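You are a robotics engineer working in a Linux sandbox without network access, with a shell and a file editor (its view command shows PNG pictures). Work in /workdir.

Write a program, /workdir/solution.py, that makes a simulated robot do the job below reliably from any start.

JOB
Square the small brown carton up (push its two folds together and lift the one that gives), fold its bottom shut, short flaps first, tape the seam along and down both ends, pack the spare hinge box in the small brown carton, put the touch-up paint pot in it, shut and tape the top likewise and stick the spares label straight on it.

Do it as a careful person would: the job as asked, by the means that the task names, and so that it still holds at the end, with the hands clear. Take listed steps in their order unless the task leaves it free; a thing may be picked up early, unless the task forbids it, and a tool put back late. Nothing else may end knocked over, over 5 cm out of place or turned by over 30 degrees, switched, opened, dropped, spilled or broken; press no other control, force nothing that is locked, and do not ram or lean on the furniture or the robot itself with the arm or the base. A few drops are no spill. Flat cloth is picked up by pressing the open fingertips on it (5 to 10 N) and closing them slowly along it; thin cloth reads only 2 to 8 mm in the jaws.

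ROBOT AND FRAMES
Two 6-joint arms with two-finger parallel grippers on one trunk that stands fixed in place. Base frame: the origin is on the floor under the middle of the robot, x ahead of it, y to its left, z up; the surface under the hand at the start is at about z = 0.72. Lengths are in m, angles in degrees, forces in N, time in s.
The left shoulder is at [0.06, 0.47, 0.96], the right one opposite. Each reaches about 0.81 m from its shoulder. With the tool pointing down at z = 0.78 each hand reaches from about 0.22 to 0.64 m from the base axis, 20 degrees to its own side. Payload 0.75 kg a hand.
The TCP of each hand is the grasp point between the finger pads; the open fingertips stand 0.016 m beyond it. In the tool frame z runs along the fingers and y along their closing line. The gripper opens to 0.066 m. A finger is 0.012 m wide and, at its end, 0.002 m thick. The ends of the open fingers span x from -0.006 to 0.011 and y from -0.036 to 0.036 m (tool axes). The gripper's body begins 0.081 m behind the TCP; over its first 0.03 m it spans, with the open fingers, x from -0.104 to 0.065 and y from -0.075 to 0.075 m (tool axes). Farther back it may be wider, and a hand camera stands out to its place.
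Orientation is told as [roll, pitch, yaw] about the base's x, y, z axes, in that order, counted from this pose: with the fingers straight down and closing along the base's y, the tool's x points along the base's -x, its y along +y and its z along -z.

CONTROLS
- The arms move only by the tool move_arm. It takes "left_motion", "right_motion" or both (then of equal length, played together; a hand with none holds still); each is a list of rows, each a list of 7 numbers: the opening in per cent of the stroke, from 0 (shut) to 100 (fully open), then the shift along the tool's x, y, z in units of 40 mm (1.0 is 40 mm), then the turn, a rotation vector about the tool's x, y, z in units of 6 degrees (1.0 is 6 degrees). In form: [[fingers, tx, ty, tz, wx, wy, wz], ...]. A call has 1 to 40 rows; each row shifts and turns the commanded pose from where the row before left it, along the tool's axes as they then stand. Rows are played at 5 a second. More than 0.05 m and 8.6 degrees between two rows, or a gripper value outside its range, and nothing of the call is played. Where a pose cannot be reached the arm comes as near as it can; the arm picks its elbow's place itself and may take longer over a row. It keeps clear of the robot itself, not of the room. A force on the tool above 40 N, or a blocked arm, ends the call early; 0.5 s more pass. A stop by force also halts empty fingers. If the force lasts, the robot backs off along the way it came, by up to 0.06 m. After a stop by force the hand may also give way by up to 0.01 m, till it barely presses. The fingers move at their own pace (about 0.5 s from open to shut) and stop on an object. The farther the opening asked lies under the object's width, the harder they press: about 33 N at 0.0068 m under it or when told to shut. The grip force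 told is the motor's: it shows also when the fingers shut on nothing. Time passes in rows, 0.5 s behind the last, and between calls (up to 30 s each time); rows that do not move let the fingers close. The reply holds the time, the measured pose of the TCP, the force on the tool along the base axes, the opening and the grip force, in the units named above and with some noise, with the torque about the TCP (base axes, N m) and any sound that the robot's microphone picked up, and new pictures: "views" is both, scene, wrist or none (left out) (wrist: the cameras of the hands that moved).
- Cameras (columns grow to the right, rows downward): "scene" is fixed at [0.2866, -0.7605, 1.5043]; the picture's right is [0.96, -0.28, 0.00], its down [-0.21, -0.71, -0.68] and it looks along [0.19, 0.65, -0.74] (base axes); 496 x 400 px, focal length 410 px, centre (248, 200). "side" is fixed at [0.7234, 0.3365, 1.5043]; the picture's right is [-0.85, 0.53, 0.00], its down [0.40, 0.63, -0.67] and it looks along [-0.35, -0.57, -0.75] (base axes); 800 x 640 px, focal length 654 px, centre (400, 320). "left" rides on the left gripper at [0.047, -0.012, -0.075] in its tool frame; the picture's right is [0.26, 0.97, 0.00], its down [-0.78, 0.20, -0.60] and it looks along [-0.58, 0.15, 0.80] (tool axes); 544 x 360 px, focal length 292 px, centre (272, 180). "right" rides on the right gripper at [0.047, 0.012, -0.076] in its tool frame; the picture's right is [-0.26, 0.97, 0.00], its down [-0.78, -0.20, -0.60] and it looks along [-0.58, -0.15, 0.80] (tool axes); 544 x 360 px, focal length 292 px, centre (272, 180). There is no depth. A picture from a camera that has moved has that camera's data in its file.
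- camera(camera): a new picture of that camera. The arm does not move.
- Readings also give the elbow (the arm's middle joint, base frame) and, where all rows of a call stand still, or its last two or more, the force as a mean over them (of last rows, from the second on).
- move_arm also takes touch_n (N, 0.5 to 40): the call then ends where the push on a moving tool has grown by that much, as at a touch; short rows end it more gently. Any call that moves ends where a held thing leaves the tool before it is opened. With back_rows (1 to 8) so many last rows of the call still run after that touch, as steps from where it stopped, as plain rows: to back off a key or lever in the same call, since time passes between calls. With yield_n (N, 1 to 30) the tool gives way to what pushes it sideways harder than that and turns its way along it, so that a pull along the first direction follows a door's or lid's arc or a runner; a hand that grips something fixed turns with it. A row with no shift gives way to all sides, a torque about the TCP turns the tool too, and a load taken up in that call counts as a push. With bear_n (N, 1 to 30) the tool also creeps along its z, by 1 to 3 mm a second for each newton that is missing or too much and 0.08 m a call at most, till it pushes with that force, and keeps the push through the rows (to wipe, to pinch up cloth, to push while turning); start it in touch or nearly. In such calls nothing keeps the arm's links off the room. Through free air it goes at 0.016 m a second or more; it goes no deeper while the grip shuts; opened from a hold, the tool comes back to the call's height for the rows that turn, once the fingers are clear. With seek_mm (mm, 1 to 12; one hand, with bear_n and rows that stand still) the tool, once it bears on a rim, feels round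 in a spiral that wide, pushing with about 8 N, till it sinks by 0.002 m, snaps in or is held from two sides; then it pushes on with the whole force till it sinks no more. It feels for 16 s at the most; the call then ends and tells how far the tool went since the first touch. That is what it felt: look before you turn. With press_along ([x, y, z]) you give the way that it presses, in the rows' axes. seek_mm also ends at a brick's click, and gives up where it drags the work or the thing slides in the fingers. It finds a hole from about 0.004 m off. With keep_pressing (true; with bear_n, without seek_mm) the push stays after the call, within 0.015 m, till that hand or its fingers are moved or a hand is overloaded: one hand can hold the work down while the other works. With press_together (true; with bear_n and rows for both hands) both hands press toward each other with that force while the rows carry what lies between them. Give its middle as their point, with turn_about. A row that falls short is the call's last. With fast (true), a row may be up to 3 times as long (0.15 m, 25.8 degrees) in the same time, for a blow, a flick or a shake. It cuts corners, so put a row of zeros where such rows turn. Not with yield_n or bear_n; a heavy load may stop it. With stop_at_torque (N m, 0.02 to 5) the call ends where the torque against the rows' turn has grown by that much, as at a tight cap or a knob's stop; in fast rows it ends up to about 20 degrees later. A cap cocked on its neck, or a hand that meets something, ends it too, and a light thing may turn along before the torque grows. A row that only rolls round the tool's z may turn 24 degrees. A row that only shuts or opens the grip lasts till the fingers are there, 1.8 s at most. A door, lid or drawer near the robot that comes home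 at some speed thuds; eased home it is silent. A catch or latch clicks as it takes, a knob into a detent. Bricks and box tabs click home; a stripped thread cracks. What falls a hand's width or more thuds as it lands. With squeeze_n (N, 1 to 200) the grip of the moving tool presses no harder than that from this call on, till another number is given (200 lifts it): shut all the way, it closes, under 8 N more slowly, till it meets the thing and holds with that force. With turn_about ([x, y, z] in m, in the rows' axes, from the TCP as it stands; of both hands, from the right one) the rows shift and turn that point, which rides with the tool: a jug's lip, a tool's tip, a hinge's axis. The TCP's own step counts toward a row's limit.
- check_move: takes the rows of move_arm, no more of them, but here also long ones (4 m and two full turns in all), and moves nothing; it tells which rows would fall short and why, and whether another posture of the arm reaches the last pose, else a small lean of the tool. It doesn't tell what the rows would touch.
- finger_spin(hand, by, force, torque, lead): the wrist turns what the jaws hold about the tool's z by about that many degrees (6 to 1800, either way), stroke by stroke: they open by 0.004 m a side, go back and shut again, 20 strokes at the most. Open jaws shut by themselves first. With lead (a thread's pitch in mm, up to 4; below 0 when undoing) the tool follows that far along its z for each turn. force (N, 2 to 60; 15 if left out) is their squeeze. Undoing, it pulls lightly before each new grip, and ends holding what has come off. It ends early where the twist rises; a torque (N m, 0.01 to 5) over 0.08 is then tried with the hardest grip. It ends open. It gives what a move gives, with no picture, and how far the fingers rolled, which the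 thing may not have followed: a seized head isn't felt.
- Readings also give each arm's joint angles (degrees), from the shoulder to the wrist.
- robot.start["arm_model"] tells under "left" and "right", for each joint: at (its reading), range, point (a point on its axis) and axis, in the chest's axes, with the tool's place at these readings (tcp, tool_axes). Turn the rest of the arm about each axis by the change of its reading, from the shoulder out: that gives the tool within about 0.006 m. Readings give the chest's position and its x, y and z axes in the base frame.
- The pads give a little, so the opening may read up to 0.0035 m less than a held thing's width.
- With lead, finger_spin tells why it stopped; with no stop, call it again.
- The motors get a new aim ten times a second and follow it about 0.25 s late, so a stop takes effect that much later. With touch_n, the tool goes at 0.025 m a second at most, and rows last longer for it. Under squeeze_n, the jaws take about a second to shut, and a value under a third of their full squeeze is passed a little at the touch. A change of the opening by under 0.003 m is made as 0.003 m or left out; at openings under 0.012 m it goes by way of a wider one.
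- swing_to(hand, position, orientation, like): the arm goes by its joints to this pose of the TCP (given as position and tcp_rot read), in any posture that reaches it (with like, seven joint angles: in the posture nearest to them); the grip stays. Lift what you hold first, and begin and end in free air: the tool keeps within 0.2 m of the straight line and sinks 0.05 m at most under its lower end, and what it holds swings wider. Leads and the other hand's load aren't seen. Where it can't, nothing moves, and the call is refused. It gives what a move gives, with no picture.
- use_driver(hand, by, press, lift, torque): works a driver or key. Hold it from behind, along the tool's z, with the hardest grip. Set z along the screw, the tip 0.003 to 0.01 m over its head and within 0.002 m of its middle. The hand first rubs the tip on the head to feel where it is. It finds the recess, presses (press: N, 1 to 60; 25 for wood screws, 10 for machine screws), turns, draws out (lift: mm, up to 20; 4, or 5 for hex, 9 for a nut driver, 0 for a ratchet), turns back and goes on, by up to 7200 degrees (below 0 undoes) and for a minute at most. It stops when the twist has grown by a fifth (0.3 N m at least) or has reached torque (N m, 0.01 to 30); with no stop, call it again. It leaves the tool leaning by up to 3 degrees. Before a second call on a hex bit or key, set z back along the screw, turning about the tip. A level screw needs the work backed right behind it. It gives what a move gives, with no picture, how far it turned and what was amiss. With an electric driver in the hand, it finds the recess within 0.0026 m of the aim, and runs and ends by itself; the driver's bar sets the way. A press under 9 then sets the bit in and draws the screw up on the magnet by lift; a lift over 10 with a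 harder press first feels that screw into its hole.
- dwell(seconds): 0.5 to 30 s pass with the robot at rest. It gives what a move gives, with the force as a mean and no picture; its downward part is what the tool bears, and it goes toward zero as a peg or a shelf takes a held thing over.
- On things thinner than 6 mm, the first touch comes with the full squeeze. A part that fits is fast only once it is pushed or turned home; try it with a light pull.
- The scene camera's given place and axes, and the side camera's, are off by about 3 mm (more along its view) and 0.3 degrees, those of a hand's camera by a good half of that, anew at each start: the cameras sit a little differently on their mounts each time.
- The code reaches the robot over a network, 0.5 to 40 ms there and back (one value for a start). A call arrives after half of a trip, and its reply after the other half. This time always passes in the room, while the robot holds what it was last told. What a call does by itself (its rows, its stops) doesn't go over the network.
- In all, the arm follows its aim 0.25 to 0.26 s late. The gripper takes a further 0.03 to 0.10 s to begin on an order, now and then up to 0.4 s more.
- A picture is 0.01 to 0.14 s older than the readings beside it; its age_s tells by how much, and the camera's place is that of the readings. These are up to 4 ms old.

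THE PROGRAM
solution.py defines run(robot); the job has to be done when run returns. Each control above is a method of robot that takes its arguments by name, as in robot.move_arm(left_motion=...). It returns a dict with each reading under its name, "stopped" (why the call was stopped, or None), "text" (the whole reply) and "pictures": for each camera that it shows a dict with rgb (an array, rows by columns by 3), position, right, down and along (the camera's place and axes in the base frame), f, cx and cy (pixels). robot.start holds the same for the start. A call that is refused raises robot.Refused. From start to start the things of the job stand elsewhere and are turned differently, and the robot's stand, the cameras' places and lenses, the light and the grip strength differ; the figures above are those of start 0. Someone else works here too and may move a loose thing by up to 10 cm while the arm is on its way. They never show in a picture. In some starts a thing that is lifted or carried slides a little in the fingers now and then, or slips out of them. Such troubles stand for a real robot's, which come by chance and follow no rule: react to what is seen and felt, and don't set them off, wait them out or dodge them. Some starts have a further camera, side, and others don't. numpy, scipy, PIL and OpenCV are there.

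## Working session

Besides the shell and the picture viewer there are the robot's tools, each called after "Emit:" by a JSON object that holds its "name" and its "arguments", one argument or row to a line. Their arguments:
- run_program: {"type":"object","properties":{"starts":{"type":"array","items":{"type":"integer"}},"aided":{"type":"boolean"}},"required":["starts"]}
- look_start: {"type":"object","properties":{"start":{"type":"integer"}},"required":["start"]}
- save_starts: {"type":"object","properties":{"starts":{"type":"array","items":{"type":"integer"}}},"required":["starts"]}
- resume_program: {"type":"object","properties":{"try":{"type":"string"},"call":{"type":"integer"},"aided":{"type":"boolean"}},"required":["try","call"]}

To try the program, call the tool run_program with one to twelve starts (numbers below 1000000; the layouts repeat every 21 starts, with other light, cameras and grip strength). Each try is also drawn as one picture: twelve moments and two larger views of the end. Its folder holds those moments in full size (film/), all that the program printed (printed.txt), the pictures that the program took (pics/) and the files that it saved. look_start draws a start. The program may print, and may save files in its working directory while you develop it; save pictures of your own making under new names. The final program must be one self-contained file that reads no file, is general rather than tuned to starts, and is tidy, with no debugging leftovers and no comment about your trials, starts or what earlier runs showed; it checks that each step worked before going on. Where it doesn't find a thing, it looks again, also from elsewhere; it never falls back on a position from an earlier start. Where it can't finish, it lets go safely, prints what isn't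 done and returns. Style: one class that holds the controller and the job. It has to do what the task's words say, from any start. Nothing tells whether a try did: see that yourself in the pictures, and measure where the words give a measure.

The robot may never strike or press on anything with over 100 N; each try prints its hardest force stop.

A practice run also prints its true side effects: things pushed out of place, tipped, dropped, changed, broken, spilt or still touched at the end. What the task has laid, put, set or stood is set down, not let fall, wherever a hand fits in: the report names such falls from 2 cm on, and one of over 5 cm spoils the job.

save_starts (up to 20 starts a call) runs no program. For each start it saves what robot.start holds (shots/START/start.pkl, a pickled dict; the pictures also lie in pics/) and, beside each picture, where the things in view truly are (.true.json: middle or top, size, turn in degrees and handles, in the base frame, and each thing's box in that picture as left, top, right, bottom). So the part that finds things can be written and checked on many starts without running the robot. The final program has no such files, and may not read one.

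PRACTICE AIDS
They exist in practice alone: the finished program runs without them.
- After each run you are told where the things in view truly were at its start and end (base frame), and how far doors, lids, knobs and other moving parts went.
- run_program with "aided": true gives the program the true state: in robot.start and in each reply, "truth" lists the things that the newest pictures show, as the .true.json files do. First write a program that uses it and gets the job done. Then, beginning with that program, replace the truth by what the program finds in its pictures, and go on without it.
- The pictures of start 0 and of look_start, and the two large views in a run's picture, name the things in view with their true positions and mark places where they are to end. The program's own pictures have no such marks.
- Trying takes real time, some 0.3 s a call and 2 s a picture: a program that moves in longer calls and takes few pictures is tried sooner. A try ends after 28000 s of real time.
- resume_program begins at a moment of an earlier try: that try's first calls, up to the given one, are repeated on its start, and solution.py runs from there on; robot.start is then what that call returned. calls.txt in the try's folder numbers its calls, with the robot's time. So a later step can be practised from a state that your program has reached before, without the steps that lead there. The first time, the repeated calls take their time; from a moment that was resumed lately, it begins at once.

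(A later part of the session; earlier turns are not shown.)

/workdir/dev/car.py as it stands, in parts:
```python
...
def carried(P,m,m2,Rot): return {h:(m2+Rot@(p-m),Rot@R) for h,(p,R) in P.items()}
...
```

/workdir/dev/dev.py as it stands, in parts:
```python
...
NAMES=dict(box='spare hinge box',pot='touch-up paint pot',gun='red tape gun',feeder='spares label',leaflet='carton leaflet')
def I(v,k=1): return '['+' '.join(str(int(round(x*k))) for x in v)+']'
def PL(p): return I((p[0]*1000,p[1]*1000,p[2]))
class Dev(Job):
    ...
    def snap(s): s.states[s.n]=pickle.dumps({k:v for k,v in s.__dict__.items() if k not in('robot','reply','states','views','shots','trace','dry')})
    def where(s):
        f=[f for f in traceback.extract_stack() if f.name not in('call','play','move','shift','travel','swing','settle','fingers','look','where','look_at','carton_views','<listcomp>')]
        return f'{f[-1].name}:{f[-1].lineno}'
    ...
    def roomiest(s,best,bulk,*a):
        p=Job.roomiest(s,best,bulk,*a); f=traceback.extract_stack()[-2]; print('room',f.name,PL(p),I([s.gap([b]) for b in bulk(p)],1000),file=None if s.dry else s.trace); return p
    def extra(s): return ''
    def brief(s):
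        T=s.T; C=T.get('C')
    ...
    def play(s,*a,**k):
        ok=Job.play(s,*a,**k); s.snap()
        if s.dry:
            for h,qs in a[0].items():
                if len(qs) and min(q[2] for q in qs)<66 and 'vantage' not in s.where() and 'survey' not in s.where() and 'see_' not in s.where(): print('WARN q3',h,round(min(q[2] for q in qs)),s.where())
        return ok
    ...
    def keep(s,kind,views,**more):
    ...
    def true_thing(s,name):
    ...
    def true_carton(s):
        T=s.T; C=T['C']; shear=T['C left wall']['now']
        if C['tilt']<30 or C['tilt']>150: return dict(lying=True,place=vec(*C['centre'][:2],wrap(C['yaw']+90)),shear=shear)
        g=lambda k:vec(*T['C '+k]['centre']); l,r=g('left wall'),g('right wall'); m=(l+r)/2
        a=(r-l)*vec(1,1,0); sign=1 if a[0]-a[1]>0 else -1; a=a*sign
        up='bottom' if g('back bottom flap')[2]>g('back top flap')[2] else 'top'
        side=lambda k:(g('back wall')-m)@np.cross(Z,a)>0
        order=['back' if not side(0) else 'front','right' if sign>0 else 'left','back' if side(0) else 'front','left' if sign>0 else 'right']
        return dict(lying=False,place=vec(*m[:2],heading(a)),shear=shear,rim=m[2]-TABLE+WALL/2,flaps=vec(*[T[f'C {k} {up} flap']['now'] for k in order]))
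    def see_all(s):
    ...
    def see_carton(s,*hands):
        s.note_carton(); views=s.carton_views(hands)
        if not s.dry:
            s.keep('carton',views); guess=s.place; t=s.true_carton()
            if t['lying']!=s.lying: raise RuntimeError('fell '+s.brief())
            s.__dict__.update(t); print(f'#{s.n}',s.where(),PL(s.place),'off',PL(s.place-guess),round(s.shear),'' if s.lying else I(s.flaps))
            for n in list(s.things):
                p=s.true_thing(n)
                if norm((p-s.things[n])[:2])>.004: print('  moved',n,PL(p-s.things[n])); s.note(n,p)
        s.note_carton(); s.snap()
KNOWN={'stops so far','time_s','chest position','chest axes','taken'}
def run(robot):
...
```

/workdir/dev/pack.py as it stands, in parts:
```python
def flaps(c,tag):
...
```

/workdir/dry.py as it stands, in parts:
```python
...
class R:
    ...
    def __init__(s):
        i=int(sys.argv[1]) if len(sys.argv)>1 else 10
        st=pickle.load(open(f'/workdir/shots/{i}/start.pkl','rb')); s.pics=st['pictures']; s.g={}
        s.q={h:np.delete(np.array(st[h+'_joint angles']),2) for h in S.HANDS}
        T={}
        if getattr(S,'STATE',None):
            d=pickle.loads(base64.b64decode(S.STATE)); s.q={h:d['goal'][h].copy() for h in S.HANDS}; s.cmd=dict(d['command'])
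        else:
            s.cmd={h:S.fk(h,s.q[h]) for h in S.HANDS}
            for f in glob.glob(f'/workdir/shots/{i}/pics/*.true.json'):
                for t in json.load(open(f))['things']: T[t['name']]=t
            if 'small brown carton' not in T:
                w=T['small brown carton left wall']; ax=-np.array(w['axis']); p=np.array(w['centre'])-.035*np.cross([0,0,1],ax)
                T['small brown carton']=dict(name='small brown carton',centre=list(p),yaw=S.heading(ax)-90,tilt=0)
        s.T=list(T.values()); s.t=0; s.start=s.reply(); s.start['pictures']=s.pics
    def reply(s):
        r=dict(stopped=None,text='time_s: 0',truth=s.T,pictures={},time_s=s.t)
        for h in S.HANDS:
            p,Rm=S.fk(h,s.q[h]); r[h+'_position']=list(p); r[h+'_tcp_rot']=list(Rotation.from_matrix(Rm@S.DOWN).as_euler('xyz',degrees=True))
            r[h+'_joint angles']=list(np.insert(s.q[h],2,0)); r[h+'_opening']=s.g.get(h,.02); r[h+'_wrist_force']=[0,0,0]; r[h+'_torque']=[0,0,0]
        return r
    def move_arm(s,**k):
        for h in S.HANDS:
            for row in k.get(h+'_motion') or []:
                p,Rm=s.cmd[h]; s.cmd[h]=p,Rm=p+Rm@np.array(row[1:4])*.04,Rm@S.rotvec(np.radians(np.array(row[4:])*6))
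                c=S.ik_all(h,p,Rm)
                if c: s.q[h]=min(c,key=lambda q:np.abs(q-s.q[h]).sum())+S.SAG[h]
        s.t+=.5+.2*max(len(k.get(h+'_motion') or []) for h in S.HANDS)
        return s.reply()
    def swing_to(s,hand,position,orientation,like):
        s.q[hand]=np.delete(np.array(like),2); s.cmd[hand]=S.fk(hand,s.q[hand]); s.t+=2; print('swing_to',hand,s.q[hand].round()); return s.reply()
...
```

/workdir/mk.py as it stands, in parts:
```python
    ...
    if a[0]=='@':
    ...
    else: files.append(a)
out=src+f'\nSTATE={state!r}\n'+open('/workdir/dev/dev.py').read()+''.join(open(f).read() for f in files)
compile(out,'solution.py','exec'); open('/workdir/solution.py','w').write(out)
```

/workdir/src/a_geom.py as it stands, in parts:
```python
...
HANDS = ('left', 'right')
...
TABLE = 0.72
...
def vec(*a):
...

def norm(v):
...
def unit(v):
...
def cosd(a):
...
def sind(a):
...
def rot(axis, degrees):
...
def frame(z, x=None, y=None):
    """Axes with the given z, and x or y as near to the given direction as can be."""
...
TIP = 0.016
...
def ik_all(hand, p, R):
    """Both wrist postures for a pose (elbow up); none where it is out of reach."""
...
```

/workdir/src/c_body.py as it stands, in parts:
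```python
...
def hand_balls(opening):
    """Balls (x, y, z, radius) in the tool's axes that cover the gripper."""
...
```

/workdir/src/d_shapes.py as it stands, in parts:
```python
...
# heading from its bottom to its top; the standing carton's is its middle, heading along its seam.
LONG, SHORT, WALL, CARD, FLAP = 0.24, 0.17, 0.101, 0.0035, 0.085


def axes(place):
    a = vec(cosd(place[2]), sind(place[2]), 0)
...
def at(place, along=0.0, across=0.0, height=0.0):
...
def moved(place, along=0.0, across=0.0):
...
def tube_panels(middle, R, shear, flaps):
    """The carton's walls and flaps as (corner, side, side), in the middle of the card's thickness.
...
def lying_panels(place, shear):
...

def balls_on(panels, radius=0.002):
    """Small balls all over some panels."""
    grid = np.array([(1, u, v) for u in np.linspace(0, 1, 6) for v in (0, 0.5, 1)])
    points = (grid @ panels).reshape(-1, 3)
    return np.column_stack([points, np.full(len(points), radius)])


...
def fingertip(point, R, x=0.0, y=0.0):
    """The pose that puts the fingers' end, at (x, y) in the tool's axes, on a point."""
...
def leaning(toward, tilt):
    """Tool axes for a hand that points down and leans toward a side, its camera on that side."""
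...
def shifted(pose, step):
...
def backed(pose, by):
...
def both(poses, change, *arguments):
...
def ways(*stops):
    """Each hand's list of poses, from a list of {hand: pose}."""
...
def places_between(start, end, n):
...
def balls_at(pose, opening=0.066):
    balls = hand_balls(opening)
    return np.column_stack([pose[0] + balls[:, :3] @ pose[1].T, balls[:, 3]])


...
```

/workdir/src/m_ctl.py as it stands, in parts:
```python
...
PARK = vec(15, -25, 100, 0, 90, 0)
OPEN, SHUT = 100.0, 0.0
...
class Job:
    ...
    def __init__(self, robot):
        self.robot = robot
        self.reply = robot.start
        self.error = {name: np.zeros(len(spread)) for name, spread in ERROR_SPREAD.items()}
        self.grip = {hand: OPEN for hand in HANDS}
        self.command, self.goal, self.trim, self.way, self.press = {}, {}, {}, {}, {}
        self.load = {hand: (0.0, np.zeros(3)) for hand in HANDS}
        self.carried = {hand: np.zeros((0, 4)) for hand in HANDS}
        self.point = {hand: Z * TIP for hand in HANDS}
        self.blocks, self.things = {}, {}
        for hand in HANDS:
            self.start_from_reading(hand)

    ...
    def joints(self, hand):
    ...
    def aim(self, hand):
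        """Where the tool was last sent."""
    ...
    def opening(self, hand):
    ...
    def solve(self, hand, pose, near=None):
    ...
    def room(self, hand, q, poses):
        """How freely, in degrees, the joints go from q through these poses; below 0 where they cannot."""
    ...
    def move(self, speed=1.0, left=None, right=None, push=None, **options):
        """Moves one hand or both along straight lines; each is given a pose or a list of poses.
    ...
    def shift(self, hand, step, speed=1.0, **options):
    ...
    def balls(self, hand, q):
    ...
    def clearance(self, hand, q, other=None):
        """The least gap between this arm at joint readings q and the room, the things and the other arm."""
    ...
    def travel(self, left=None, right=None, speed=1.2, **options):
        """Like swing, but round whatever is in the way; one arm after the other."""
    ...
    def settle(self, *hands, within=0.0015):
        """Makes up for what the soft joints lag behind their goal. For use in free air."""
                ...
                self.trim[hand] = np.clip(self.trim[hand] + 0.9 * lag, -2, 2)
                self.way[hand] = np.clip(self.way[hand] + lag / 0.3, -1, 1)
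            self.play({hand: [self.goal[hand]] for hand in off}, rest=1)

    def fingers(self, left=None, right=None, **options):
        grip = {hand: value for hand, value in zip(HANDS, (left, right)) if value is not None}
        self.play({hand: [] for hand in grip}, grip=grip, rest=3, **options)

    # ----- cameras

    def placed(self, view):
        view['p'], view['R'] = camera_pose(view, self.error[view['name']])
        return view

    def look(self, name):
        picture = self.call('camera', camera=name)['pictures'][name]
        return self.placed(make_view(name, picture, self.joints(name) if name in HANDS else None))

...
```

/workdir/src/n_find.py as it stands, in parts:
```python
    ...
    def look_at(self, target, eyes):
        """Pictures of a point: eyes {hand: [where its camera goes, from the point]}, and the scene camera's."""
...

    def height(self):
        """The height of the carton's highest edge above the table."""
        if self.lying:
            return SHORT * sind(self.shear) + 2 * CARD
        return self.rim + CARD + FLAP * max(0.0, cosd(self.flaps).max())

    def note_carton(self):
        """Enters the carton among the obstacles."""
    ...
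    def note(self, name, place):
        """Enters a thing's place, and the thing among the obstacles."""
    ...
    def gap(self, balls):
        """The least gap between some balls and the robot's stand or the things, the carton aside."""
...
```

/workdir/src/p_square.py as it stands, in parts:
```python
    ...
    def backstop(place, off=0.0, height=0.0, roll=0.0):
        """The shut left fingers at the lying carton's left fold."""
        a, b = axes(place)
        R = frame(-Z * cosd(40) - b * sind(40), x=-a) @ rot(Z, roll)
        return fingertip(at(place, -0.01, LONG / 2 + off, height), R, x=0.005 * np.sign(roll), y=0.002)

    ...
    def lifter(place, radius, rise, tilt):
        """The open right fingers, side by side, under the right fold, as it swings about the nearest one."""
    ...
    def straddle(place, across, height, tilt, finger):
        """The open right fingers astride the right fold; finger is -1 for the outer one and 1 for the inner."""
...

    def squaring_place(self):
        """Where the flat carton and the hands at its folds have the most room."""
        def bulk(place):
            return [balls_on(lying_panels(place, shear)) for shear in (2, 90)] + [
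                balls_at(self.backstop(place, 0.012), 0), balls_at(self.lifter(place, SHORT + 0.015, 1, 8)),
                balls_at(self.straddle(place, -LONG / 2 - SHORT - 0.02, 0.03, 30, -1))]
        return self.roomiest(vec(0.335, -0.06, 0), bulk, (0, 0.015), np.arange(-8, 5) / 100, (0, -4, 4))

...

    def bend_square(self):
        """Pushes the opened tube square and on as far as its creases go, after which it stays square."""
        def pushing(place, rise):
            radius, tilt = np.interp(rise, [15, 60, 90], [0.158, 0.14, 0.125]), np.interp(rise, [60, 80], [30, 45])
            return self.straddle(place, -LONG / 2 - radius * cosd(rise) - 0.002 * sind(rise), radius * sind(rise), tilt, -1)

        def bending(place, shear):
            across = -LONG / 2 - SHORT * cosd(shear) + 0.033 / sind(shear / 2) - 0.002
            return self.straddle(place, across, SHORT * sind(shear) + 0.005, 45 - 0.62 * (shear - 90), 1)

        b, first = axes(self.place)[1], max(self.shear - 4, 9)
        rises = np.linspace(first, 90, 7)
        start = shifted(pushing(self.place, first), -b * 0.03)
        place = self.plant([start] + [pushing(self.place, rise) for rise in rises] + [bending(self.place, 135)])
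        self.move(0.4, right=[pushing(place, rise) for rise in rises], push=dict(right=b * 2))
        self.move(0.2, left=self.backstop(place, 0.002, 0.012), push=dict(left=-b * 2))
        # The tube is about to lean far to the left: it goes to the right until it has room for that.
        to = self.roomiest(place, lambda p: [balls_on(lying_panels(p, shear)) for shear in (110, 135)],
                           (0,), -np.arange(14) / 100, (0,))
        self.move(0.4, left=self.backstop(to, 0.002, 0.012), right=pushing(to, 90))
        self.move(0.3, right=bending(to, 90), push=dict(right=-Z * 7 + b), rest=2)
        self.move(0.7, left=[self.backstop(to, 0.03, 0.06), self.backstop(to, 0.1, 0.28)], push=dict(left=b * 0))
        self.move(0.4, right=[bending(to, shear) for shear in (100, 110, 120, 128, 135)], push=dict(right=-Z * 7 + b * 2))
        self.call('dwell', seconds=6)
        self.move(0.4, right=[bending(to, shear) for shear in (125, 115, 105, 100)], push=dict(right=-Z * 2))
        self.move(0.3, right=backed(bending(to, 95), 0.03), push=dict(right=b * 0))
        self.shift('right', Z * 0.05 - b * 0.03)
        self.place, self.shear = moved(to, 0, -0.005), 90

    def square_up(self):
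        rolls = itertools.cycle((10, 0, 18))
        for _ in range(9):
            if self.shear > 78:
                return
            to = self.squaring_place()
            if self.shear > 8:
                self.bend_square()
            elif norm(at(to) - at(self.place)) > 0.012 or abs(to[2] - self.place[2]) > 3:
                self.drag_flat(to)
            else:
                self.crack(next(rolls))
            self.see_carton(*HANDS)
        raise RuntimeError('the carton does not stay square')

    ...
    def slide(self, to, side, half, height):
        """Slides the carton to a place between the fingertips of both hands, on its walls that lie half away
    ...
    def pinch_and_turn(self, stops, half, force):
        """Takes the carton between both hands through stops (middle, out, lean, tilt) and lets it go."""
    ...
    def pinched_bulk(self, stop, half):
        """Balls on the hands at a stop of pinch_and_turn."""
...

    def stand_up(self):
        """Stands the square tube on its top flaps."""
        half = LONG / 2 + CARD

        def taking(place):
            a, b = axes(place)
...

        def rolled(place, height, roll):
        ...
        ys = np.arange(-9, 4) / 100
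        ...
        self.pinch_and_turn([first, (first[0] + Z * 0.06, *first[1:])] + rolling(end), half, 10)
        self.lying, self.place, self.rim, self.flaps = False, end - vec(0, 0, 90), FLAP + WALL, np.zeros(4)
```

```bash
cd /workdir && cat > dev/x2.py <<'E'
def experiment(c):
    c.see_all(); print({k:PL(v) for k,v in c.things.items()})
    for y in np.arange(-.13,-.05,.01):
      for psi in (-4,4):
        place=vec(.335,y,psi)
        B=[balls_on(lying_panels(place, shear)) for shear in (2, 90)] + [balls_at(c.backstop(place, 0.012), 0), balls_at(c.lifter(place, SHORT + 0.015, 1, 8)),balls_at(c.straddle(place, -LONG / 2 - SHORT - 0.02, 0.03, 30, -1))]
        print(PL(place),I([c.gap([b]) for b in B],1000),end='   ')
      print()
E
./mk.py dev/x2.py; ./dry.py 0
```

```text
{'box': '[418 -448 14]', 'pot': '[558 -436 -112]', 'feeder': '[467 99 -81]'}
[335 -130 -4] [-10 15 -8 5 55]   [335 -130 4] [0 15 1 -24 15]   
[335 -120 -4] [-6 15 -8 3 55]   [335 -120 4] [10 15 0 -14 13]   
[335 -110 -4] [3 15 -8 2 55]   [335 -110 4] [15 14 -1 -8 11]   
[335 -100 -4] [3 15 -8 5 53]   [335 -100 4] [7 4 -1 -4 11]   
[335 -90 -4] [3 13 -8 11 52]   [335 -90 4] [-3 -6 1 3 13]   
[335 -80 -4] [3 5 -6 19 52]   [335 -80 4] [-7 -16 5 12 13]   
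[335 -70 -4] [-2 -5 -4 27 54]   [335 -70 4] [-7 -20 10 21 15]   
[335 -60 -4] [-7 -15 -3 36 55]   [335 -60 4] [-7 -21 16 25 20]   
```

```bash
cd /workdir && python3 - <<'E'
s=open('/workdir/src/p_square.py').read()
s=s.replace('''        R = frame(-Z * cosd(40) - b * sind(40), x=-a) @ rot(Z, roll)
        return fingertip(at(place, -0.01, LONG / 2 + off, height), R, x=0.005 * np.sign(roll), y=0.002)''','''        R = rot(Z, 20) @ frame(-Z * cosd(40) - b * sind(40), x=-a) @ rot(Z, roll)
        return fingertip(at(place, -0.015, LONG / 2 + off, height), R, x=0.005, y=0.002)''').replace("itertools.cycle((10, 0, 18))","itertools.cycle((0, -10, 10))")
s=s.replace("end - vec(0, 0, 90), FLAP + WALL, np.zeros(4)","end - vec(0, 0, 90), HIGH_RIM, np.zeros(4)")
open('/workdir/src/p_square.py','w').write(s)
s=open('/workdir/src/d_shapes.py').read()
s=s.replace("0.0035, 0.085\n","0.0035, 0.085\n# How high the walls reach when the carton stands on its open flaps, and on its shut bottom.\nHIGH_RIM, LOW_RIM = 0.1865, 0.103\n")
s=s.replace('''def balls_on(''','''def standing_panels(place, rim, flaps, shear=90.0):
    """flaps: how far the upper ones are folded in; the right, near, left and far one."""
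    a, b = axes(place)
    middle = at(place, SHORT / 2 * cosd(shear), -SHORT / 2 * sind(shear), rim - WALL / 2)
    return tube_panels(middle, frame(b, x=Z), shear, (np.full(4, 90.0 if rim < WALL + FLAP / 2 else 0.0), flaps))


def balls_on(''')
s+='''

# The tape gun's axes: x from its handle toward its roller, y toward its roll, z up as it lies.
GUN_HEIGHT = 0.029
ROLLER, ROLLER_RADIUS = vec(0.141, -0.05, 0), 0.013
GUN_GRASP = vec(-0.048, -0.018, 0), frame([sind(40), 0, -cosd(40)], y=-Y)
GUN_BALLS = np.array([(0.036, 0.009, 0, 0.06), (0.141, -0.05, 0, 0.03), (0.1, -0.03, 0, 0.03),
                      (-0.13, -0.018, 0, 0.025), (-0.06, -0.018, 0, 0.025)])
NOTHING = np.zeros((0, 4))


def compose(outer, inner):
    return outer[0] + outer[1] @ inner[0], outer[1] @ inner[1]


def inverse(pose):
    return -pose[1].T @ pose[0], pose[1].T


def placed_balls(pose, balls):
    return np.column_stack([pose[0] + balls[:, :3] @ pose[1].T, balls[:, 3]])


def gun_at(place, along, height, slope):
    """The gun's pose with its roller over the seam, its body rising by slope toward the carton's far end."""
    a = axes(place)[0]
    x, y = a * cosd(slope) - Z * sind(slope), a * sind(slope) + Z * cosd(slope)
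    R = np.column_stack([x, y, np.cross(x, y)])
    return at(place, along, 0, height) - R @ ROLLER, R
'''
s=s.replace("its body rising by slope toward the carton's far end","its body rising by slope degrees from the near end")
s=s.replace('''    balls = hand_balls(opening)
    return np.column_stack([pose[0] + balls[:, :3] @ pose[1].T, balls[:, 3]])''','''    return placed_balls(pose, hand_balls(opening))''')
open('/workdir/src/d_shapes.py','w').write(s)
s=open('/workdir/dev/dev.py').read()
s=s.replace("""'right' if sign>0 else 'left','back' if side(0) else 'front','left' if sign>0 else 'right']""","""'left' if sign>0 else 'right','back' if side(0) else 'front','right' if sign>0 else 'left']""")
s=s.replace("rim=m[2]-TABLE+WALL/2,","rim=HIGH_RIM if m[2]>.82 else LOW_RIM,")
s=s.replace("        s.note_carton(); s.snap()\nKNOWN","""        elif not s.lying: s.flaps=s.flaps*1.
        s.note_carton(); s.snap()
    def see_thing(s,name,views):
        s.keep(name,views); s.note(name,s.true_thing(name)); return True
    def extra(s):
        if 'lying' not in s.__dict__ or s.lying or 'C right wall' not in s.T: return ''
        try: t=s.true_carton()
        except KeyError: return ''
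        if t['lying']: return ''
        out=PL(t['place'])+I(t['flaps']); loc=lambda p:I(rot(Z,-t['place'][2])@(p-at(t['place'],height=t['rim']+.0022)),1000)
        if s.held.get('right')=='gun':
            g=s.T['red tape gun']; ce=vec(*g['centre']); hd=vec(*g['handles'][0]); p,R=s.pose('right'); v=-R[:,1]
            u=unit(ce-hd-v*.017); v=unit(v-u*(u@v)); Rg=np.column_stack([u,v,np.cross(u,v)])
            out+=' roller'+loc(ce+Rg@ROLLER)+' inhand'+I(R.T@(ce-p)-s.in_hand[0],1000)+I(R.T@(hd-p)-s.in_hand[0]-s.in_hand[1]@vec(-.094,-.017,0),1000)
        elif s.held.get('right'):
            g=s.T[NAMES[s.held['right']]]; ce=vec(*g['centre']); p,R=s.pose('right'); out+=' at'+loc(ce)+' inhand'+I(R.T@(ce-p),1000)+f" t{g['tilt']}"
        if s.held.get('left'):
            g=s.T['spares label']; ce=vec(*g['centre']); p,R=s.pose('left'); out+=' label'+loc(ce)+' inhand'+I(R.T@(ce-p),1000)+f" y{g['yaw']} t{g['tilt']}"
        return out
KNOWN""").replace("    def extra(s): return ''\n","")
s=s.replace("'carton_views','<listcomp>'","'carton_views','<listcomp>','see_carton','roll_to','see_thing','let_go'")
open('/workdir/dev/dev.py','w').write(s)
s=open('/workdir/src/m_ctl.py').read()
s=s.replace("self.blocks, self.things = {}, {}","self.blocks, self.things, self.held = {}, {}, {}").replace("{hand: np.zeros((0, 4)) for hand in HANDS}","{hand: NOTHING for hand in HANDS}")
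s=s.replace('''    # ----- cameras
''','''    def let_go(self, hand, back=0.06):
        self.fingers(**{hand: OPEN})
        self.move(0.7, **{hand: backed(self.aim(hand), back)})

    def withdraw(self, *hands):
        """Takes hands up and out of the way."""
        self.travel(**{hand: vec(*PARK[:3], *self.goal[hand][3:]) for hand in hands})

    # ----- cameras
''')
open('/workdir/src/m_ctl.py','w').write(s)
s=open('/workdir/src/n_find.py').read()
s=s.replace('''    def height(self):''','''    def find(self, name, hand):
        """Looks for a thing from above where it was last seen."""
        target, side = at(self.things[name], height=0.03), 1 if hand == 'left' else -1
        if not self.see_thing(name, self.look_at(target, {hand: [vec(-0.1, 0, 0.3), vec(-0.02, side * 0.16, 0.27)]})):
            raise RuntimeError(f'the {name} is not to be seen')

    def height(self):''')
open('/workdir/src/n_find.py','w').write(s)
E
cat > src/q_flaps.py <<'E'

    # ----- flaps

    def on_flap(self, place, side, along, radius, fold):
        """A point in the middle of the thickness of the left (side 1) or right (side -1) long flap."""
        return at(place, along, side * (SHORT / 2 + 0.0005 - radius * sind(fold)), self.rim + 0.001 + radius * cosd(fold))

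    def flap_grip(self, hand, place):
        """A hand's grip from above on the long flap on its side."""
        a = axes(place)[0]
        side, along, lean, fold = (1, -0.02, -35, self.flaps[2]) if hand == 'left' else (-1, 0.03, 15, self.flaps[0])
        return self.on_flap(place, side, along, 0.069, fold), frame(-Z * cosd(lean) - a * sind(lean), x=-a)

    def grip_flaps(self, hands, later=()):
        """Takes hold of the long flaps, in postures that last through the later places."""
        grips = {hand: self.flap_grip(hand, self.place) for hand in hands}
        later = [{hand: self.flap_grip(hand, place) for hand in hands} for place in later]
        self.travel(**ways(both(grips, backed, 0.07), grips, *later), grip={hand: OPEN for hand in hands})
        self.move(0.6, **grips)
        self.settle(*hands)
        self.fingers(**{hand: SHUT for hand in hands})
        return all(0.001 < self.opening(hand) < 0.008 for hand in hands)

    def working_place(self):
        """Where the standing carton is best folded and taped: the gun has room at both ends."""
        def bulk(place):
            place, top = moved(place, 0, DRAGGED), self.rim + 0.002
            guns = [gun_at(place, along, top - 0.045, slope)
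                    for along, slope in ((LONG / 2 + 0.035, 104), (-LONG / 2 - 0.03, 34))]
            return [balls_on(standing_panels(place, self.rim, np.zeros(4)))] + [
                np.vstack([placed_balls(gun, GUN_BALLS), balls_at(compose(gun, GUN_GRASP), 0.02)]) for gun in guns]
        return self.roomiest(vec(0.352, -0.105, -26), bulk, (-0.012, 0, 0.012), (-0.015, 0, 0.015), (0, -5, -10))

    def turn_by_flaps(self, to):
        """Carries the standing carton by its long flaps, just clear of the table, to a place."""
        places = places_between(self.place, to, 6)
        if not self.grip_flaps(HANDS, places):
            return False
        stops = [{hand: shifted(self.flap_grip(hand, place), Z * 0.008) for hand in HANDS} for place in places]
        self.move(0.5, **ways(*stops, both(stops[-1], shifted, -Z * 0.009)), rest=1)
        self.place = to
        return all(self.opening(hand) > 0.001 for hand in HANDS)

    def fold_short_flap(self, hand):
        """Folds the short flap on a hand's side right down into the carton and pinches it against its wall:
        it then springs back only as far as level."""
        end = -1 if hand == 'left' else 1
        toward, rim = -axes(self.place)[1] * end, self.rim - 0.003

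        def pose(along, height, tilt=12):
            return fingertip(at(self.place, end * along, 0, rim + height) - toward * 0.01 * (tilt < 20), leaning(toward, tilt))

        arc = [pose(0.153 - 0.052 * sind(fold) + 0.004 * cosd(fold), 0.058 * cosd(fold) + 0.003 * sind(fold))
               for fold in (-25, 0, 25, 50, 70, 90)]
        self.travel(**{hand: [pose(0.175, 0.11, 28), arc[0], pose(0.101, -0.05)]}, grip={hand: OPEN})
        self.move(0.6, **{hand: arc})
        self.move(0.4, **{hand: pose(0.101, -0.05)})
        self.move(0.08, **{hand: pose(0.117, -0.052)}, grip={hand: 20}, gradually=True, rest=8)
        self.move(0.12, **{hand: pose(0.108, -0.05)}, grip={hand: OPEN}, gradually=True)
        self.move(0.7, **{hand: [pose(0.108, 0.03), pose(0.12, 0.11, 28)]})
        self.flaps[2 + end] = 92

    def folding(self, side, fold):
        """A hand's fingertips on the outside of the left (side 1) or right (side -1) long flap."""
        b = axes(self.place)[1]
        point = self.on_flap(self.place, side, -0.02 if side > 0 else 0.03, np.interp(fold, [0, 90], [0.066, 0.052]), fold)
        return fingertip(point + (b * side * cosd(fold) + Z * sind(fold)) * 0.003,
                         leaning(rot(Z, 35) @ b if side > 0 else -b, 42), x=-0.005 * np.clip((48 - fold) / 10, -1, 1))

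    def fold_long_flap(self, hand):
        """Folds the long flap on a hand's side shut and keeps it down."""
        side = 1 if hand == 'left' else -1
        arc = [self.folding(side, fold) for fold in np.linspace(min(self.flaps[1 + side], 60) - 22, 90, 7)]
        self.travel(**{hand: [shifted(arc[0], (Z + axes(self.place)[1] * side) * 0.02)] + arc},
                    grip={hand: SHUT if side > 0 else OPEN})
        self.move(0.6, **{hand: arc})
        self.move(push={hand: -Z * 6}, rest=2)
        self.flaps[1 + side] = 90
        return self.pose(hand)[0][2] < arc[-1][0][2] + 0.012

    def hold_seam(self):
        """With both long flaps held down, the left hand takes them both over, near the near end."""
        a, b = axes(self.place)
        hold = fingertip(at(self.place, -0.07, 0, self.rim + 0.003), leaning(rot(Z, -45) @ -a, 40), x=0.005)
        self.move(0.7, left=[self.folding(1, 70), self.folding(1, 40), shifted(self.folding(1, 30), Z * 0.04 + b * 0.02)],
                  push=dict(left=b * 0))
        self.move(0.8, left=shifted(hold, Z * 0.08 + b * 0.02), grip=dict(left=OPEN))
        self.move(0.5, left=[shifted(hold, Z * 0.04 + b * 0.01), hold], push=dict(left=-Z * 5), rest=2)
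        self.move(0.6, right=[self.folding(-1, 70), shifted(self.folding(-1, 70), (Z - b) * 0.06)], push=dict(right=b * 0))

    def shut_flaps(self):
        """Folds the upper flaps, the short ones first. The left hand ends holding them down."""
        to = self.working_place()
        for _ in range(4):
            if self.turn_by_flaps(to):
                self.let_go('left')
                self.see_carton('left')
                if norm(at(self.place) - at(to)) < 0.025 and abs(self.place[2] - to[2]) < 8:
                    break
            else:
                self.let_go('left')
            self.let_go('right')
            self.see_carton(*HANDS)
        else:
            raise RuntimeError('the carton cannot be turned by its flaps')
        for hand, other, flap in (('left', 'right', 1), ('right', 'left', 3)):
            for _ in range(4):
                self.fold_short_flap(hand)
                self.see_carton(hand)
                if self.flaps[flap] > 85:
                    break
            else:
                raise RuntimeError('a short flap does not stay down')
            if hand == 'left':
                if not self.grip_flaps(['left']):
                    raise RuntimeError('the left flap cannot be held')
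                self.let_go('right')
                self.see_carton('right')
        if not self.fold_long_flap('right'):
            raise RuntimeError('the right flap does not shut')
        self.let_go('left')
        self.see_carton('left')
        if not self.fold_long_flap('left'):
            raise RuntimeError('the left flap does not shut')
        self.hold_seam()
        self.see_carton('right')
E
cat > src/r_tape.py <<'E'

    # ----- tape

    def take_gun(self):
        for _ in range(4):
            self.find('gun', 'right')
            place = self.things['gun']
            grasp = compose((at(place, height=GUN_HEIGHT), rot(Z, place[2])), GUN_GRASP)
            self.travel(right=[shifted(grasp, Z * 0.07), grasp, shifted(grasp, Z * 0.09)], grip=dict(right=80), rest=2)
            if not self.see_thing('gun', [self.look('right')]) or norm(at(self.things['gun']) - at(place)) > 0.012:
                continue
            self.move(0.6, right=grasp)
            self.settle('right')
            self.fingers(right=SHUT)
            if 0.016 < self.opening('right') < 0.028:
                self.hold_gun(compose(inverse(self.pose('right')), (at(place, height=GUN_HEIGHT), rot(Z, place[2]))))
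                self.shift('right', Z * 0.09, 0.6)
                return
            self.let_go('right', 0.08)
        raise RuntimeError('the tape gun cannot be taken')

    def hold_gun(self, in_hand):
        self.in_hand, self.held['right'] = in_hand, 'gun'
        self.load['right'] = 5.4, in_hand[0] + in_hand[1] @ X * 0.01
        self.point['right'] = in_hand[0] + in_hand[1] @ ROLLER
        self.carried['right'] = placed_balls(in_hand, GUN_BALLS)
        self.blocks.pop('gun', None)

    def put_gun_back(self):
        place = self.things['gun']
        rest = compose((at(place, height=GUN_HEIGHT), rot(Z, place[2])), inverse(self.in_hand))
        self.travel(right=[shifted(rest, Z * 0.07), rest], speed=0.8)
        self.move(0.4, right=shifted(rest, Z * 0.012))
        self.settle('right')
        self.load['right'] = 0.0, np.zeros(3)
        self.move(0.2, right=rest, rest=2)
        self.fingers(right=80)
        self.carried['right'], self.point['right'], self.held['right'] = NOTHING, Z * TIP, None
        self.note('gun', place)
        self.move(0.6, right=shifted(rest, Z * 0.07))

    def roller(self):
        """Where the gun's roller is, in the carton's axes and from the middle of its top."""
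        p, R = self.pose('right')
        return rot(Z, -self.place[2]) @ (p + R @ self.point['right'] - at(self.place, height=self.rim + 0.002))

    def rolling(self, along, height, slope, aside=0.0):
        gun = gun_at(moved(self.place, 0, aside), along, self.rim + 0.002 + height, slope)
        return compose(gun, inverse(self.in_hand))

    def tape_seam(self):
        """Runs the gun up the far end, along the seam and down the near end, and cuts the tape there."""
        (a, b), r, end, aside = axes(self.place), ROLLER_RADIUS, LONG / 2 + CARD, [0.0]

        def roll_to(stops, force, speed=0.3, **options):
            self.move(speed, right=[self.rolling(*stop, aside[0]) for stop in stops], push=dict(right=force), **options)
            aside[0] = np.clip(aside[0] - 0.6 * self.roller()[1], -0.012, 0.012)
            return 'snap' in self.reply['text']

        def catch_up():
            lag = self.goal['right'][0] - self.joints('right')[0]
            self.trim['right'][0] = np.clip(self.trim['right'][0] + 0.8 * lag, -3, 3)

        self.travel(right=[self.rolling(*stop) for stop in ((end + 0.04, 0.02, 90), (end + 0.03, -0.04, 104), (0, r, 75),
                                                            (-end - r, -0.05, 35))], speed=0.8)
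        self.move(0.5, right=self.rolling(end + 0.03, -0.04, 104))
        self.settle('right')
        self.keep('gun held', [self.look('right'), self.look('left'), self.look('scene')])
        roll_to([(end + r, -0.04, 104)], a * 0)
        roll_to([(end + r, -0.04, 104)], -a * 5.5, rest=5)
        roll_to([(end + r, 0, 104)], -a * 5.5)
        low = np.clip(-self.roller()[2], 0, 0.015)
        roll_to([(end + r * 0.8, r * 0.6 + low, 100), (end + r * 0.3, r + low + 0.002, 96)], -a * 2.5, 0.15)
        roll_to([(end - 0.006, r + low, 84)], -a)
        roll_to([(end - 0.008, r, 80)], -Z * 9 - a, rest=2)
        roll_to([(end - 0.04, r, 78)], -Z * 11 - a)
        # The roller now keeps the flaps down: the left hand makes way and holds the carton beside the seam.
        hold = fingertip(at(self.place, 0, 0.062, self.rim + 0.002), leaning(rot(Z, 30) @ b, 45), x=0.005)
        self.shift('left', Z * 0.025, 0.3, push=dict(left=a * 0))
        self.move(0.6, left=shifted(hold, Z * 0.025), grip=dict(left=SHUT))
        self.move(0.3, left=hold)
        self.move(push=dict(left=-Z * 9), rest=3)
        for along, slope, force in ((0.04, 78, 11), (0, 78, 11), (-0.04, 75, 11), (-0.08, 60, 10), (-0.105, 45, 8)):
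            catch_up()
            roll_to([(along, r, slope)], -Z * force - a)
        catch_up()
        roll_to([(-end + 0.004, r, 37)], -Z * 7 - a, 0.2)
        roll_to([(-end - r * 0.8, r * 0.5, 35), (-end - r - 0.002, -0.008, 34)], -Z * 3 - a, 0.15)
        self.trim['right'][0] = 0
        roll_to([(-end - r, -0.01, 34)], a * 5.5 - Z * 3, 0.2, rest=4)
        roll_to([(-end - r, -0.05, 34)], a * 5.5 - Z * 2, 0.2)
        for slope in (43, 48, 53, 58, 64):
            if roll_to([(-end - r, -0.05, slope)], a * 5.5, 0.4, rest=1):
                break
        roll_to([(-end - 0.04, -0.04, slope), (-end - 0.06, 0.08, 60)], a * 0, 0.45)
        self.move(0.5, left=[shifted(hold, Z * 0.03), shifted(hold, Z * 0.1 + b * 0.06)], push=dict(left=a * 0))

    def shut_and_tape(self):
        self.shut_flaps()
        self.take_gun()
        self.tape_seam()
        self.put_gun_back()
        self.see_carton(*HANDS)
        self.keep('tape', self.look_at(at(self.place, height=self.rim - 0.02),
                                       dict(left=[vec(-0.22, 0.16, 0.25)], right=[vec(0.22, -0.2, 0.25)])))

    # ----- turning over

    def turn_over(self):
        """Turns the carton, end over end, onto its taped bottom."""
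        half = SHORT / 2 + 0.002

        def stop(place, height, roll):
            b = axes(place)[1]
            return at(place, height=height), b, rot(b, -roll) @ -Z, 12 * cosd(roll)

        def bulk(height, roll, rim):
            return lambda place: [balls_on(standing_panels(place, rim, np.zeros(4))),
                                  self.pinched_bulk(stop(place, height, roll), half + 0.02)]

        xs, ys, headings = (-0.03, -0.015, 0), (-0.02, 0, 0.02), (0, 8, 16)
        start = self.roomiest(vec(0.355, -0.08, -4), bulk(0.128, 0, HIGH_RIM), xs, ys, headings)
        end = self.roomiest(vec(0.36, -0.085, -4), bulk(0.061, 180, LOW_RIM), xs, ys, headings)
        self.slide(start, 90, half, HIGH_RIM - 0.07)
        self.see_carton(*HANDS)
        high = vec(0.36, -0.08, 0)
        stops = [stop(self.place, 0.128, 0), stop(self.place, 0.145, 0)]
        stops += [stop(high, 0.2, roll) for roll in range(0, 181, 30)] + [stop(end, 0.09, 180), stop(end, 0.061, 180)]
        self.pinch_and_turn(stops, half, 10)
        self.place, self.rim, self.flaps = end, LOW_RIM, np.zeros(4)
E
cat > src/s_pack.py <<'E'

    # ----- packing

    def pack(self, name):
        """Sets the box down on the right of the carton's floor, or the pot on the left: there the short
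        flaps pass them."""
        side, height = (-1, 0.039) if name == 'box' else (1, 0.05)
        b = axes(self.place)[1]
        steps = (zip((0.005, 0.015, 0.036, 0.038), (10, 17, 28, 28)) if name == 'box'
                 else zip((0.015, 0.02, 0.042, 0.044), (28,) * 4))
        way_in = [(at(self.place, 0, side * across, height + up), leaning(-b * side, tilt))
                  for (across, tilt), up in zip(steps, (0.22, 0.165, 0.09, 0.006))]
        for _ in range(4):
            self.find(name, 'right')
            place, choices = self.things[name], []
            for toward in (place[2], place[2] + 180) if name == 'box' else (90, -90):
                grasp = at(place, height=height), leaning(rot(Z, toward) @ X, 28)
                way = [shifted(grasp, Z * 0.08), grasp, shifted(grasp, Z * 0.1), (vec(0.38, -0.33, 0.97), grasp[1])]
                choices += [(self.room('right', q, way[1:] + way_in), q, way) for q in ik_all('right', *way[0])]
            _, q, way = max(choices, key=lambda choice: choice[0])
            self.travel(right=self.solve('right', way[0], q), grip=dict(right=OPEN), rest=2)
            if not self.see_thing(name, [self.look('right')]) or norm(at(self.things[name]) - at(place)) > 0.006:
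                continue
            self.move(0.6, right=way[1])
            self.settle('right')
            self.fingers(right=SHUT, squeeze_n=15)
            if 0.046 < self.opening('right') < 0.056:
                break
            self.fingers(right=OPEN, squeeze_n=200)
            self.move(0.7, right=way[0])
        else:
            raise RuntimeError(f'the {name} cannot be taken')
        self.held['right'] = name
        del self.blocks[name]
        self.keep(name + ' held', [self.look('right')])
        self.move(0.8, right=way[2:] + way_in[:1])
        self.settle('right')
        self.keep(name + ' held', [self.look('right'), self.look('left'), self.look('scene')])
        self.move(0.4, right=way_in[1:])
        self.fingers(right=OPEN, squeeze_n=200)
        self.held['right'] = None
        del self.things[name]
        self.move(0.6, right=way_in[2::-1])

    # ----- the label

    @staticmethod
    def nipping(point, along, tilt, flip):
        """The left fingers, one above the other, on the end of a label that runs off along a direction."""
        return fingertip(point, frame(along * cosd(tilt) - Z * sind(tilt), x=np.cross(Z, along) * flip))

    def take_label(self):
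        """Peels the label off its feeder by the end that stands out. Returns which way round the hand is."""
        self.find('feeder', 'left')
        place, choices = self.things['feeder'], []
        along, end = axes(place)[1], at(place, 0, -0.044, 0.078)
        for flip in (1, -1):
            way = [self.nipping(end + along * ahead + Z * up, along, 28, flip) for ahead, up in
                   ((-0.05, 0.005), (0, 0), (0.002, 0.02), (0.01, 0.045), (0.025, 0.075), (0.035, 0.1), (0.03, 0.13))]
            choices += [(min(self.room('left', q, way[1:]), 20) + 100 * min(self.clearance('left', q), 0.05), q, way, flip)
                        for q in ik_all('left', *way[0])]
        _, q, way, flip = max(choices, key=lambda choice: choice[0])
        self.travel(left=self.solve('left', way[0], q), grip=dict(left=45))
        self.settle('left')
        self.see_thing('feeder', [self.look('left')])
        self.move(0.3, left=way[1])
        self.settle('left')
        self.fingers(left=SHUT)
        self.held['left'] = 'label'
        self.move(0.3, left=way[2:])
        self.keep('label held', self.look_at(self.aim('left')[0] + along * 0.05 - Z * 0.04,
                                             dict(right=[vec(0, -0.3, 0.2), vec(0.08, -0.3, 0.25)])) + [self.look('left')])
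        return flip

    def stick_label(self, flip):
        """Lays the label on the left long flap, in line with the seam, and presses it down all over."""
        (a, b), top = axes(self.place), self.rim + 0.0025

        def laying(along, height, tilt):
            return self.nipping(at(self.place, along, 0.043, top + height), a, tilt, flip)

        def dab(along, across, height=0.0):
            return fingertip(at(self.place, along, 0.043 + across, top + height), leaning(-b, 40), x=0.005)

        arc = [laying(0.057 - 0.101 * cosd(rise), 0.101 * sind(rise) + 0.001, tilt)
               for rise, tilt in ((28, 15), (20, 16), (12, 20), (6, 26), (3.5, 29))]
        self.carried['left'] = np.array([(0, 0, 0.06, 0.045), (0, 0, 0.1, 0.04)])
        self.travel(left=[shifted(arc[0], Z * 0.04)] + arc, speed=0.7)
        self.settle('left')
        self.carried['left'] = NOTHING
        self.move(0.3, left=arc)
        self.travel(right=[dab(0.025, 0, 0.05), dab(0.025, 0), dab(-0.05, 0)], grip=dict(right=SHUT))
        self.move(0.4, right=dab(0.025, 0))
        self.move(push=dict(right=-Z * 6), rest=2)
        self.move(0.2, left=laying(-0.044, 0.01, 29), grip=dict(left=20), rest=2)
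        self.move(0.2, left=laying(-0.075, 0.014, 29))
        self.move(0.5, left=laying(-0.1, 0.07, 29))
        self.withdraw('left')
        self.move(0.4, right=dab(0.025, 0, 0.015), push=dict(right=a * 0))
        for along, across in ((0, 0), (-0.025, 0), (-0.047, -0.022), (-0.047, 0.022), (0.047, 0.022), (0.047, -0.022)):
            self.move(0.6, right=[dab(along, across, 0.015), dab(along, across, 0.002)])
            self.move(0.3, right=dab(along, across), push=dict(right=-Z * 5), rest=3)
            self.move(0.4, right=dab(along, across, 0.015), push=dict(right=a * 0))
        self.shift('right', Z * 0.06)
        self.held['left'] = None
E
sed -i 's/^HIGH_RIM, LOW_RIM = 0.1865, 0.103$/&\n# Folding the first long flap pushes the carton this far to the left.\nDRAGGED = 0.016/' src/d_shapes.py
cat > dev/x.py <<'E'
def experiment(c):
    c.see_all(); c.square_up(); c.stand_up(); c.see_carton(*HANDS)
    c.shut_and_tape(); c.turn_over(); c.see_carton(*HANDS)
    c.pack('box'); c.see_carton(*HANDS); c.pack('pot'); c.see_carton(*HANDS)
    c.shut_and_tape(); f=c.take_label(); c.see_carton('right'); c.stick_label(f); c.see_carton(*HANDS); c.withdraw(*HANDS)
E
python3 - <<'E'
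s=open('/workdir/dry.py').read()
s=s.replace("""        return s.reply()
    def swing_to""","""        for h in S.HANDS:
            if k.get(h+'_motion'):
                import traceback; names=[f.name for f in traceback.extract_stack()]
                s.g[h]=max(k[h+'_motion'][-1][0]*.00066,.0217 if 'take_gun' in names else .052 if 'pack' in names else .003)
        return s.reply()
    def swing_to""")
s=s.replace("        s.T=list(T.values())","""            T.setdefault('red tape gun',dict(name='red tape gun',centre=[.47,-.58,.749],yaw=0))
            T.setdefault('carton leaflet',dict(name='carton leaflet',centre=[.68,-.2,.85],yaw=-90))
        s.T=list(T.values())""")
open('/workdir/dry.py','w').write(s)
E
./mk.py dev/x.py; for i in 0 10 11; do echo "== $i" $(./dry.py $i | sed 's/room //;s/squaring_place/sq/;s/bend_square/bend/;s/stand_up/up/' | awk '!s[$0]++' | cut -c1-300); done
```

```text
== 0 sq [335 -90 0] [7 4 20 5 31] bend [335 -183 0] [22 21] WARN q3 left 58 square_up:990 up [335 -100 0] [14 14] WARN q3 left 62 slide:1009 up [350 -100 0] [14 13] WARN q3 left 57 experiment:1549 working_place [340 -105 -26] [23 20 20] WARN q3 left 33 grip_flaps:1101 WARN q3 left 23 grip_flaps:1102 WARN q3 left 23 grip_flaps:1103 WARN q3 left 17 turn_by_flaps:1123 WARN q3 left 55 shut_flaps:1180 WARN q3 left 56 shut_flaps:1180 WARN q3 left 63 fold_short_flap:1138 WARN q3 left 54 fold_short_flap:1139 WARN q3 left 56 fold_short_flap:1140 WARN q3 left 62 fold_short_flap:1141 WARN q3 left 63 fold_short_flap:1142 WARN q3 left 53 fold_short_flap:1143 WARN q3 left 55 shut_flaps:1192 WARN q3 left 56 shut_flaps:1192 WARN q3 left 61 grip_flaps:1101 WARN q3 right 61 shut_flaps:1201 WARN q3 right 63 fold_short_flap:1138 WARN q3 right 61 shut_flaps:1192 WARN q3 left 55 shut_flaps:1205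 WARN q3 left 56 shut_flaps:1205 WARN q3 left 64 fold_long_flap:1157 WARN q3 right 60 shut_flaps:1209 WARN q3 right 62 find:826 WARN q3 right 65 find:826 WARN q3 right 57 shut_and_tape:1313 turn_over [340 -80 -4] [36 30] turn_over [330 -85 12] [15 20] WARN q3 right 63 slide:1009 ERROR ['experiment:1550', 'turn_over:1338', 'pinch_and_turn:1044', 'move:632', 'by_lines:569', 'solve:520'] RuntimeError('the left hand cannot reach [0.305 0.033 0.784] [ 50. 47. 121. 151. 68. -174.]')
== 10 sq [335 -60 0] [22 22 57 43 77] bend [335 -43 0] [22 22] up [335 -60 0] [22 36] up [360 -70 0] [50 44] WARN q3 left 60 experiment:1549 working_place [352 -105 -26] [35 122 30] WARN q3 left 44 grip_flaps:1101 WARN q3 left 39 grip_flaps:1102 WARN q3 left 39 grip_flaps:1103 WARN q3 left 37 turn_by_flaps:1123 WARN q3 left 56 shut_flaps:1180 WARN q3 left 59 fold_short_flap:1138 WARN q3 left 51 fold_short_flap:1139 WARN q3 left 54 fold_short_flap:1140 WARN q3 left 60 fold_short_flap:1141 WARN q3 left 61 fold_short_flap:1142 WARN q3 left 51 fold_short_flap:1143 WARN q3 left 56 shut_flaps:1192 WARN q3 left 58 grip_flaps:1101 WARN q3 right 57 shut_flaps:1201 WARN q3 right 59 fold_short_flap:1138 WARN q3 right 62 fold_short_flap:1139 WARN q3 right 57 shut_flaps:1192 WARN q3 right 64 fold_long_flap:1157 WARN q3 left 56 shut_flaps:1205 WARN q3 left 60 fold_long_flap:1157 WARN q3 right 55 shut_flaps:1209 WARN q3 right 59 find:826 WARN q3 right 64 find:826 turn_over [355 -80 -4] [51 69] turn_over [360 -85 -4] [56 62] WARN q3 left 66 slide:1011 ERROR ['experiment:1550', 'turn_over:1338', 'pinch_and_turn:1044', 'move:632', 'by_lines:569', 'solve:520'] RuntimeError('the right hand cannot reach [ 0.352 -0.197 0.784] [ 16. 46. 128. 108. 76. -174.]')
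== 11 sq [335 -70 0] [22 22 57 19 23] WARN q3 left 65 drag_flat:903 WARN q3 left 65 drag_flat:904 WARN q3 left 65 drag_flat:905 bend [335 -143 0] [22 22] WARN q3 left 60 square_up:990 up [335 -70 0] [22 31] WARN q3 left 63 slide:1009 up [360 -70 0] [25 24] WARN q3 left 60 experiment:1549 working_place [352 -105 -26] [35 21 30] WARN q3 left 44 grip_flaps:1101 WARN q3 left 39 grip_flaps:1102 WARN q3 left 39 grip_flaps:1103 WARN q3 left 37 turn_by_flaps:1123 WARN q3 left 56 shut_flaps:1180 WARN q3 left 59 fold_short_flap:1138 WARN q3 left 51 fold_short_flap:1139 WARN q3 left 54 fold_short_flap:1140 WARN q3 left 60 fold_short_flap:1141 WARN q3 left 61 fold_short_flap:1142 WARN q3 left 51 fold_short_flap:1143 WARN q3 left 56 shut_flaps:1192 WARN q3 left 58 grip_flaps:1101 WARN q3 right 57 shut_flaps:1201 WARN q3 right 59 fold_short_flap:1138 WARN q3 right 62 fold_short_flap:1139 WARN q3 right 57 shut_flaps:1192 WARN q3 right 64 fold_long_flap:1157 WARN q3 left 56 shut_flaps:1205 WARN q3 left 60 fold_long_flap:1157 WARN q3 right 55 shut_flaps:1209 WARN q3 right 58 find:826 WARN q3 right 56 find:826 WARN q3 right 58 take_gun:1218 turn_over [355 -80 -4] [51 46] turn_over [345 -85 -4] [41 24] WARN q3 left 66 slide:1011 ERROR ['experiment:1550', 'turn_over:1338', 'pinch_and_turn:1035', 'travel:700', 'posture:540'] RuntimeError('the right hand cannot reach [ 0.346 -0.205 0.951] [(-1, array([ 14., 11., 135., 99., 70., 34.])), (-293, array([ 14., 11., 135., -81., -70., -146.]))]')
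```

```bash
cd /workdir && python3 - <<'E'
s=open('/workdir/src/r_tape.py').read()
s=s.replace("rot(b, -roll) @ -Z","rot(b, roll) @ -Z")
open('/workdir/src/r_tape.py','w').write(s)
s=open('/workdir/src/q_flaps.py').read()
s=s.replace('''    def flap_grip(self, hand, place):
        """A hand's grip from above on the long flap on its side."""
        a = axes(place)[0]
        side, along, lean, fold = (1, -0.02, -35, self.flaps[2]) if hand == 'left' else (-1, 0.03, 15, self.flaps[0])
        return self.on_flap(place, side, along, 0.069, fold), frame''','''    def flap_grip(self, hand, place, spread):
        """A hand's grip from above on the long flap on its side; spread moves it toward the hand's end."""
        a = axes(place)[0]
        side, lean = (1, -30 - 160 * spread) if hand == 'left' else (-1, 15)
        return self.on_flap(place, side, -side * spread, 0.069, self.flaps[1 + side]), frame''')
s=s.replace("def grip_flaps(self, hands, later=()):","def grip_flaps(self, hands, spread, later=()):").replace("self.flap_grip(hand, self.place)","self.flap_grip(hand, self.place, spread)").replace("self.flap_grip(hand, place) for","self.flap_grip(hand, place, spread) for")
s=s.replace("""        if not self.grip_flaps(HANDS, places):""","""        spread = 0.075 if self.place[2] < -50 else 0.03
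        if not self.grip_flaps(HANDS, spread, places):""").replace("shifted(self.flap_grip(hand, place), Z","shifted(self.flap_grip(hand, place, spread), Z").replace("self.grip_flaps(['left'])","self.grip_flaps(['left'], 0.02)")
open('/workdir/src/q_flaps.py','w').write(s)
s=open('/workdir/dev/dev.py').read()
s=s.replace("min(q[2] for q in qs)<66 and","min(q[2] for q in qs)<52 and")
open('/workdir/dev/dev.py','w').write(s)
E
./mk.py dev/x.py; for i in 0 10 11; do echo "== $i" $(./dry.py $i | grep -v room | awk '!s[$0]++' | cut -c1-300); done
```

```text
== 0 ERROR ['experiment:1553', 'stick_label:1432', 'travel:700', 'posture:540'] RuntimeError('the right hand cannot reach [ 0.382 -0.09 0.891] [(-2, array([ 48., 15., 114., 19., 12., -23.])), (-61, array([ 48., 15., 114., -161., -12., 157.]))]')
== 10 WARN q3 left 51 fold_short_flap:1140 WARN q3 left 51 fold_short_flap:1144
== 11 WARN q3 left 51 fold_short_flap:1140 WARN q3 left 51 fold_short_flap:1144
```

```bash
cd /workdir && sed -i 's/leaning(-b, 40), x=0.005)/leaning(rot(Z, 25) @ -b, 35), x=0.005)/' src/s_pack.py && ./mk.py dev/x.py; for i in 0 7; do echo "== $i" $(./dry.py $i | grep -v room | awk '!s[$0]++' | cut -c1-300); done
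```

```text
== 0
== 7
```

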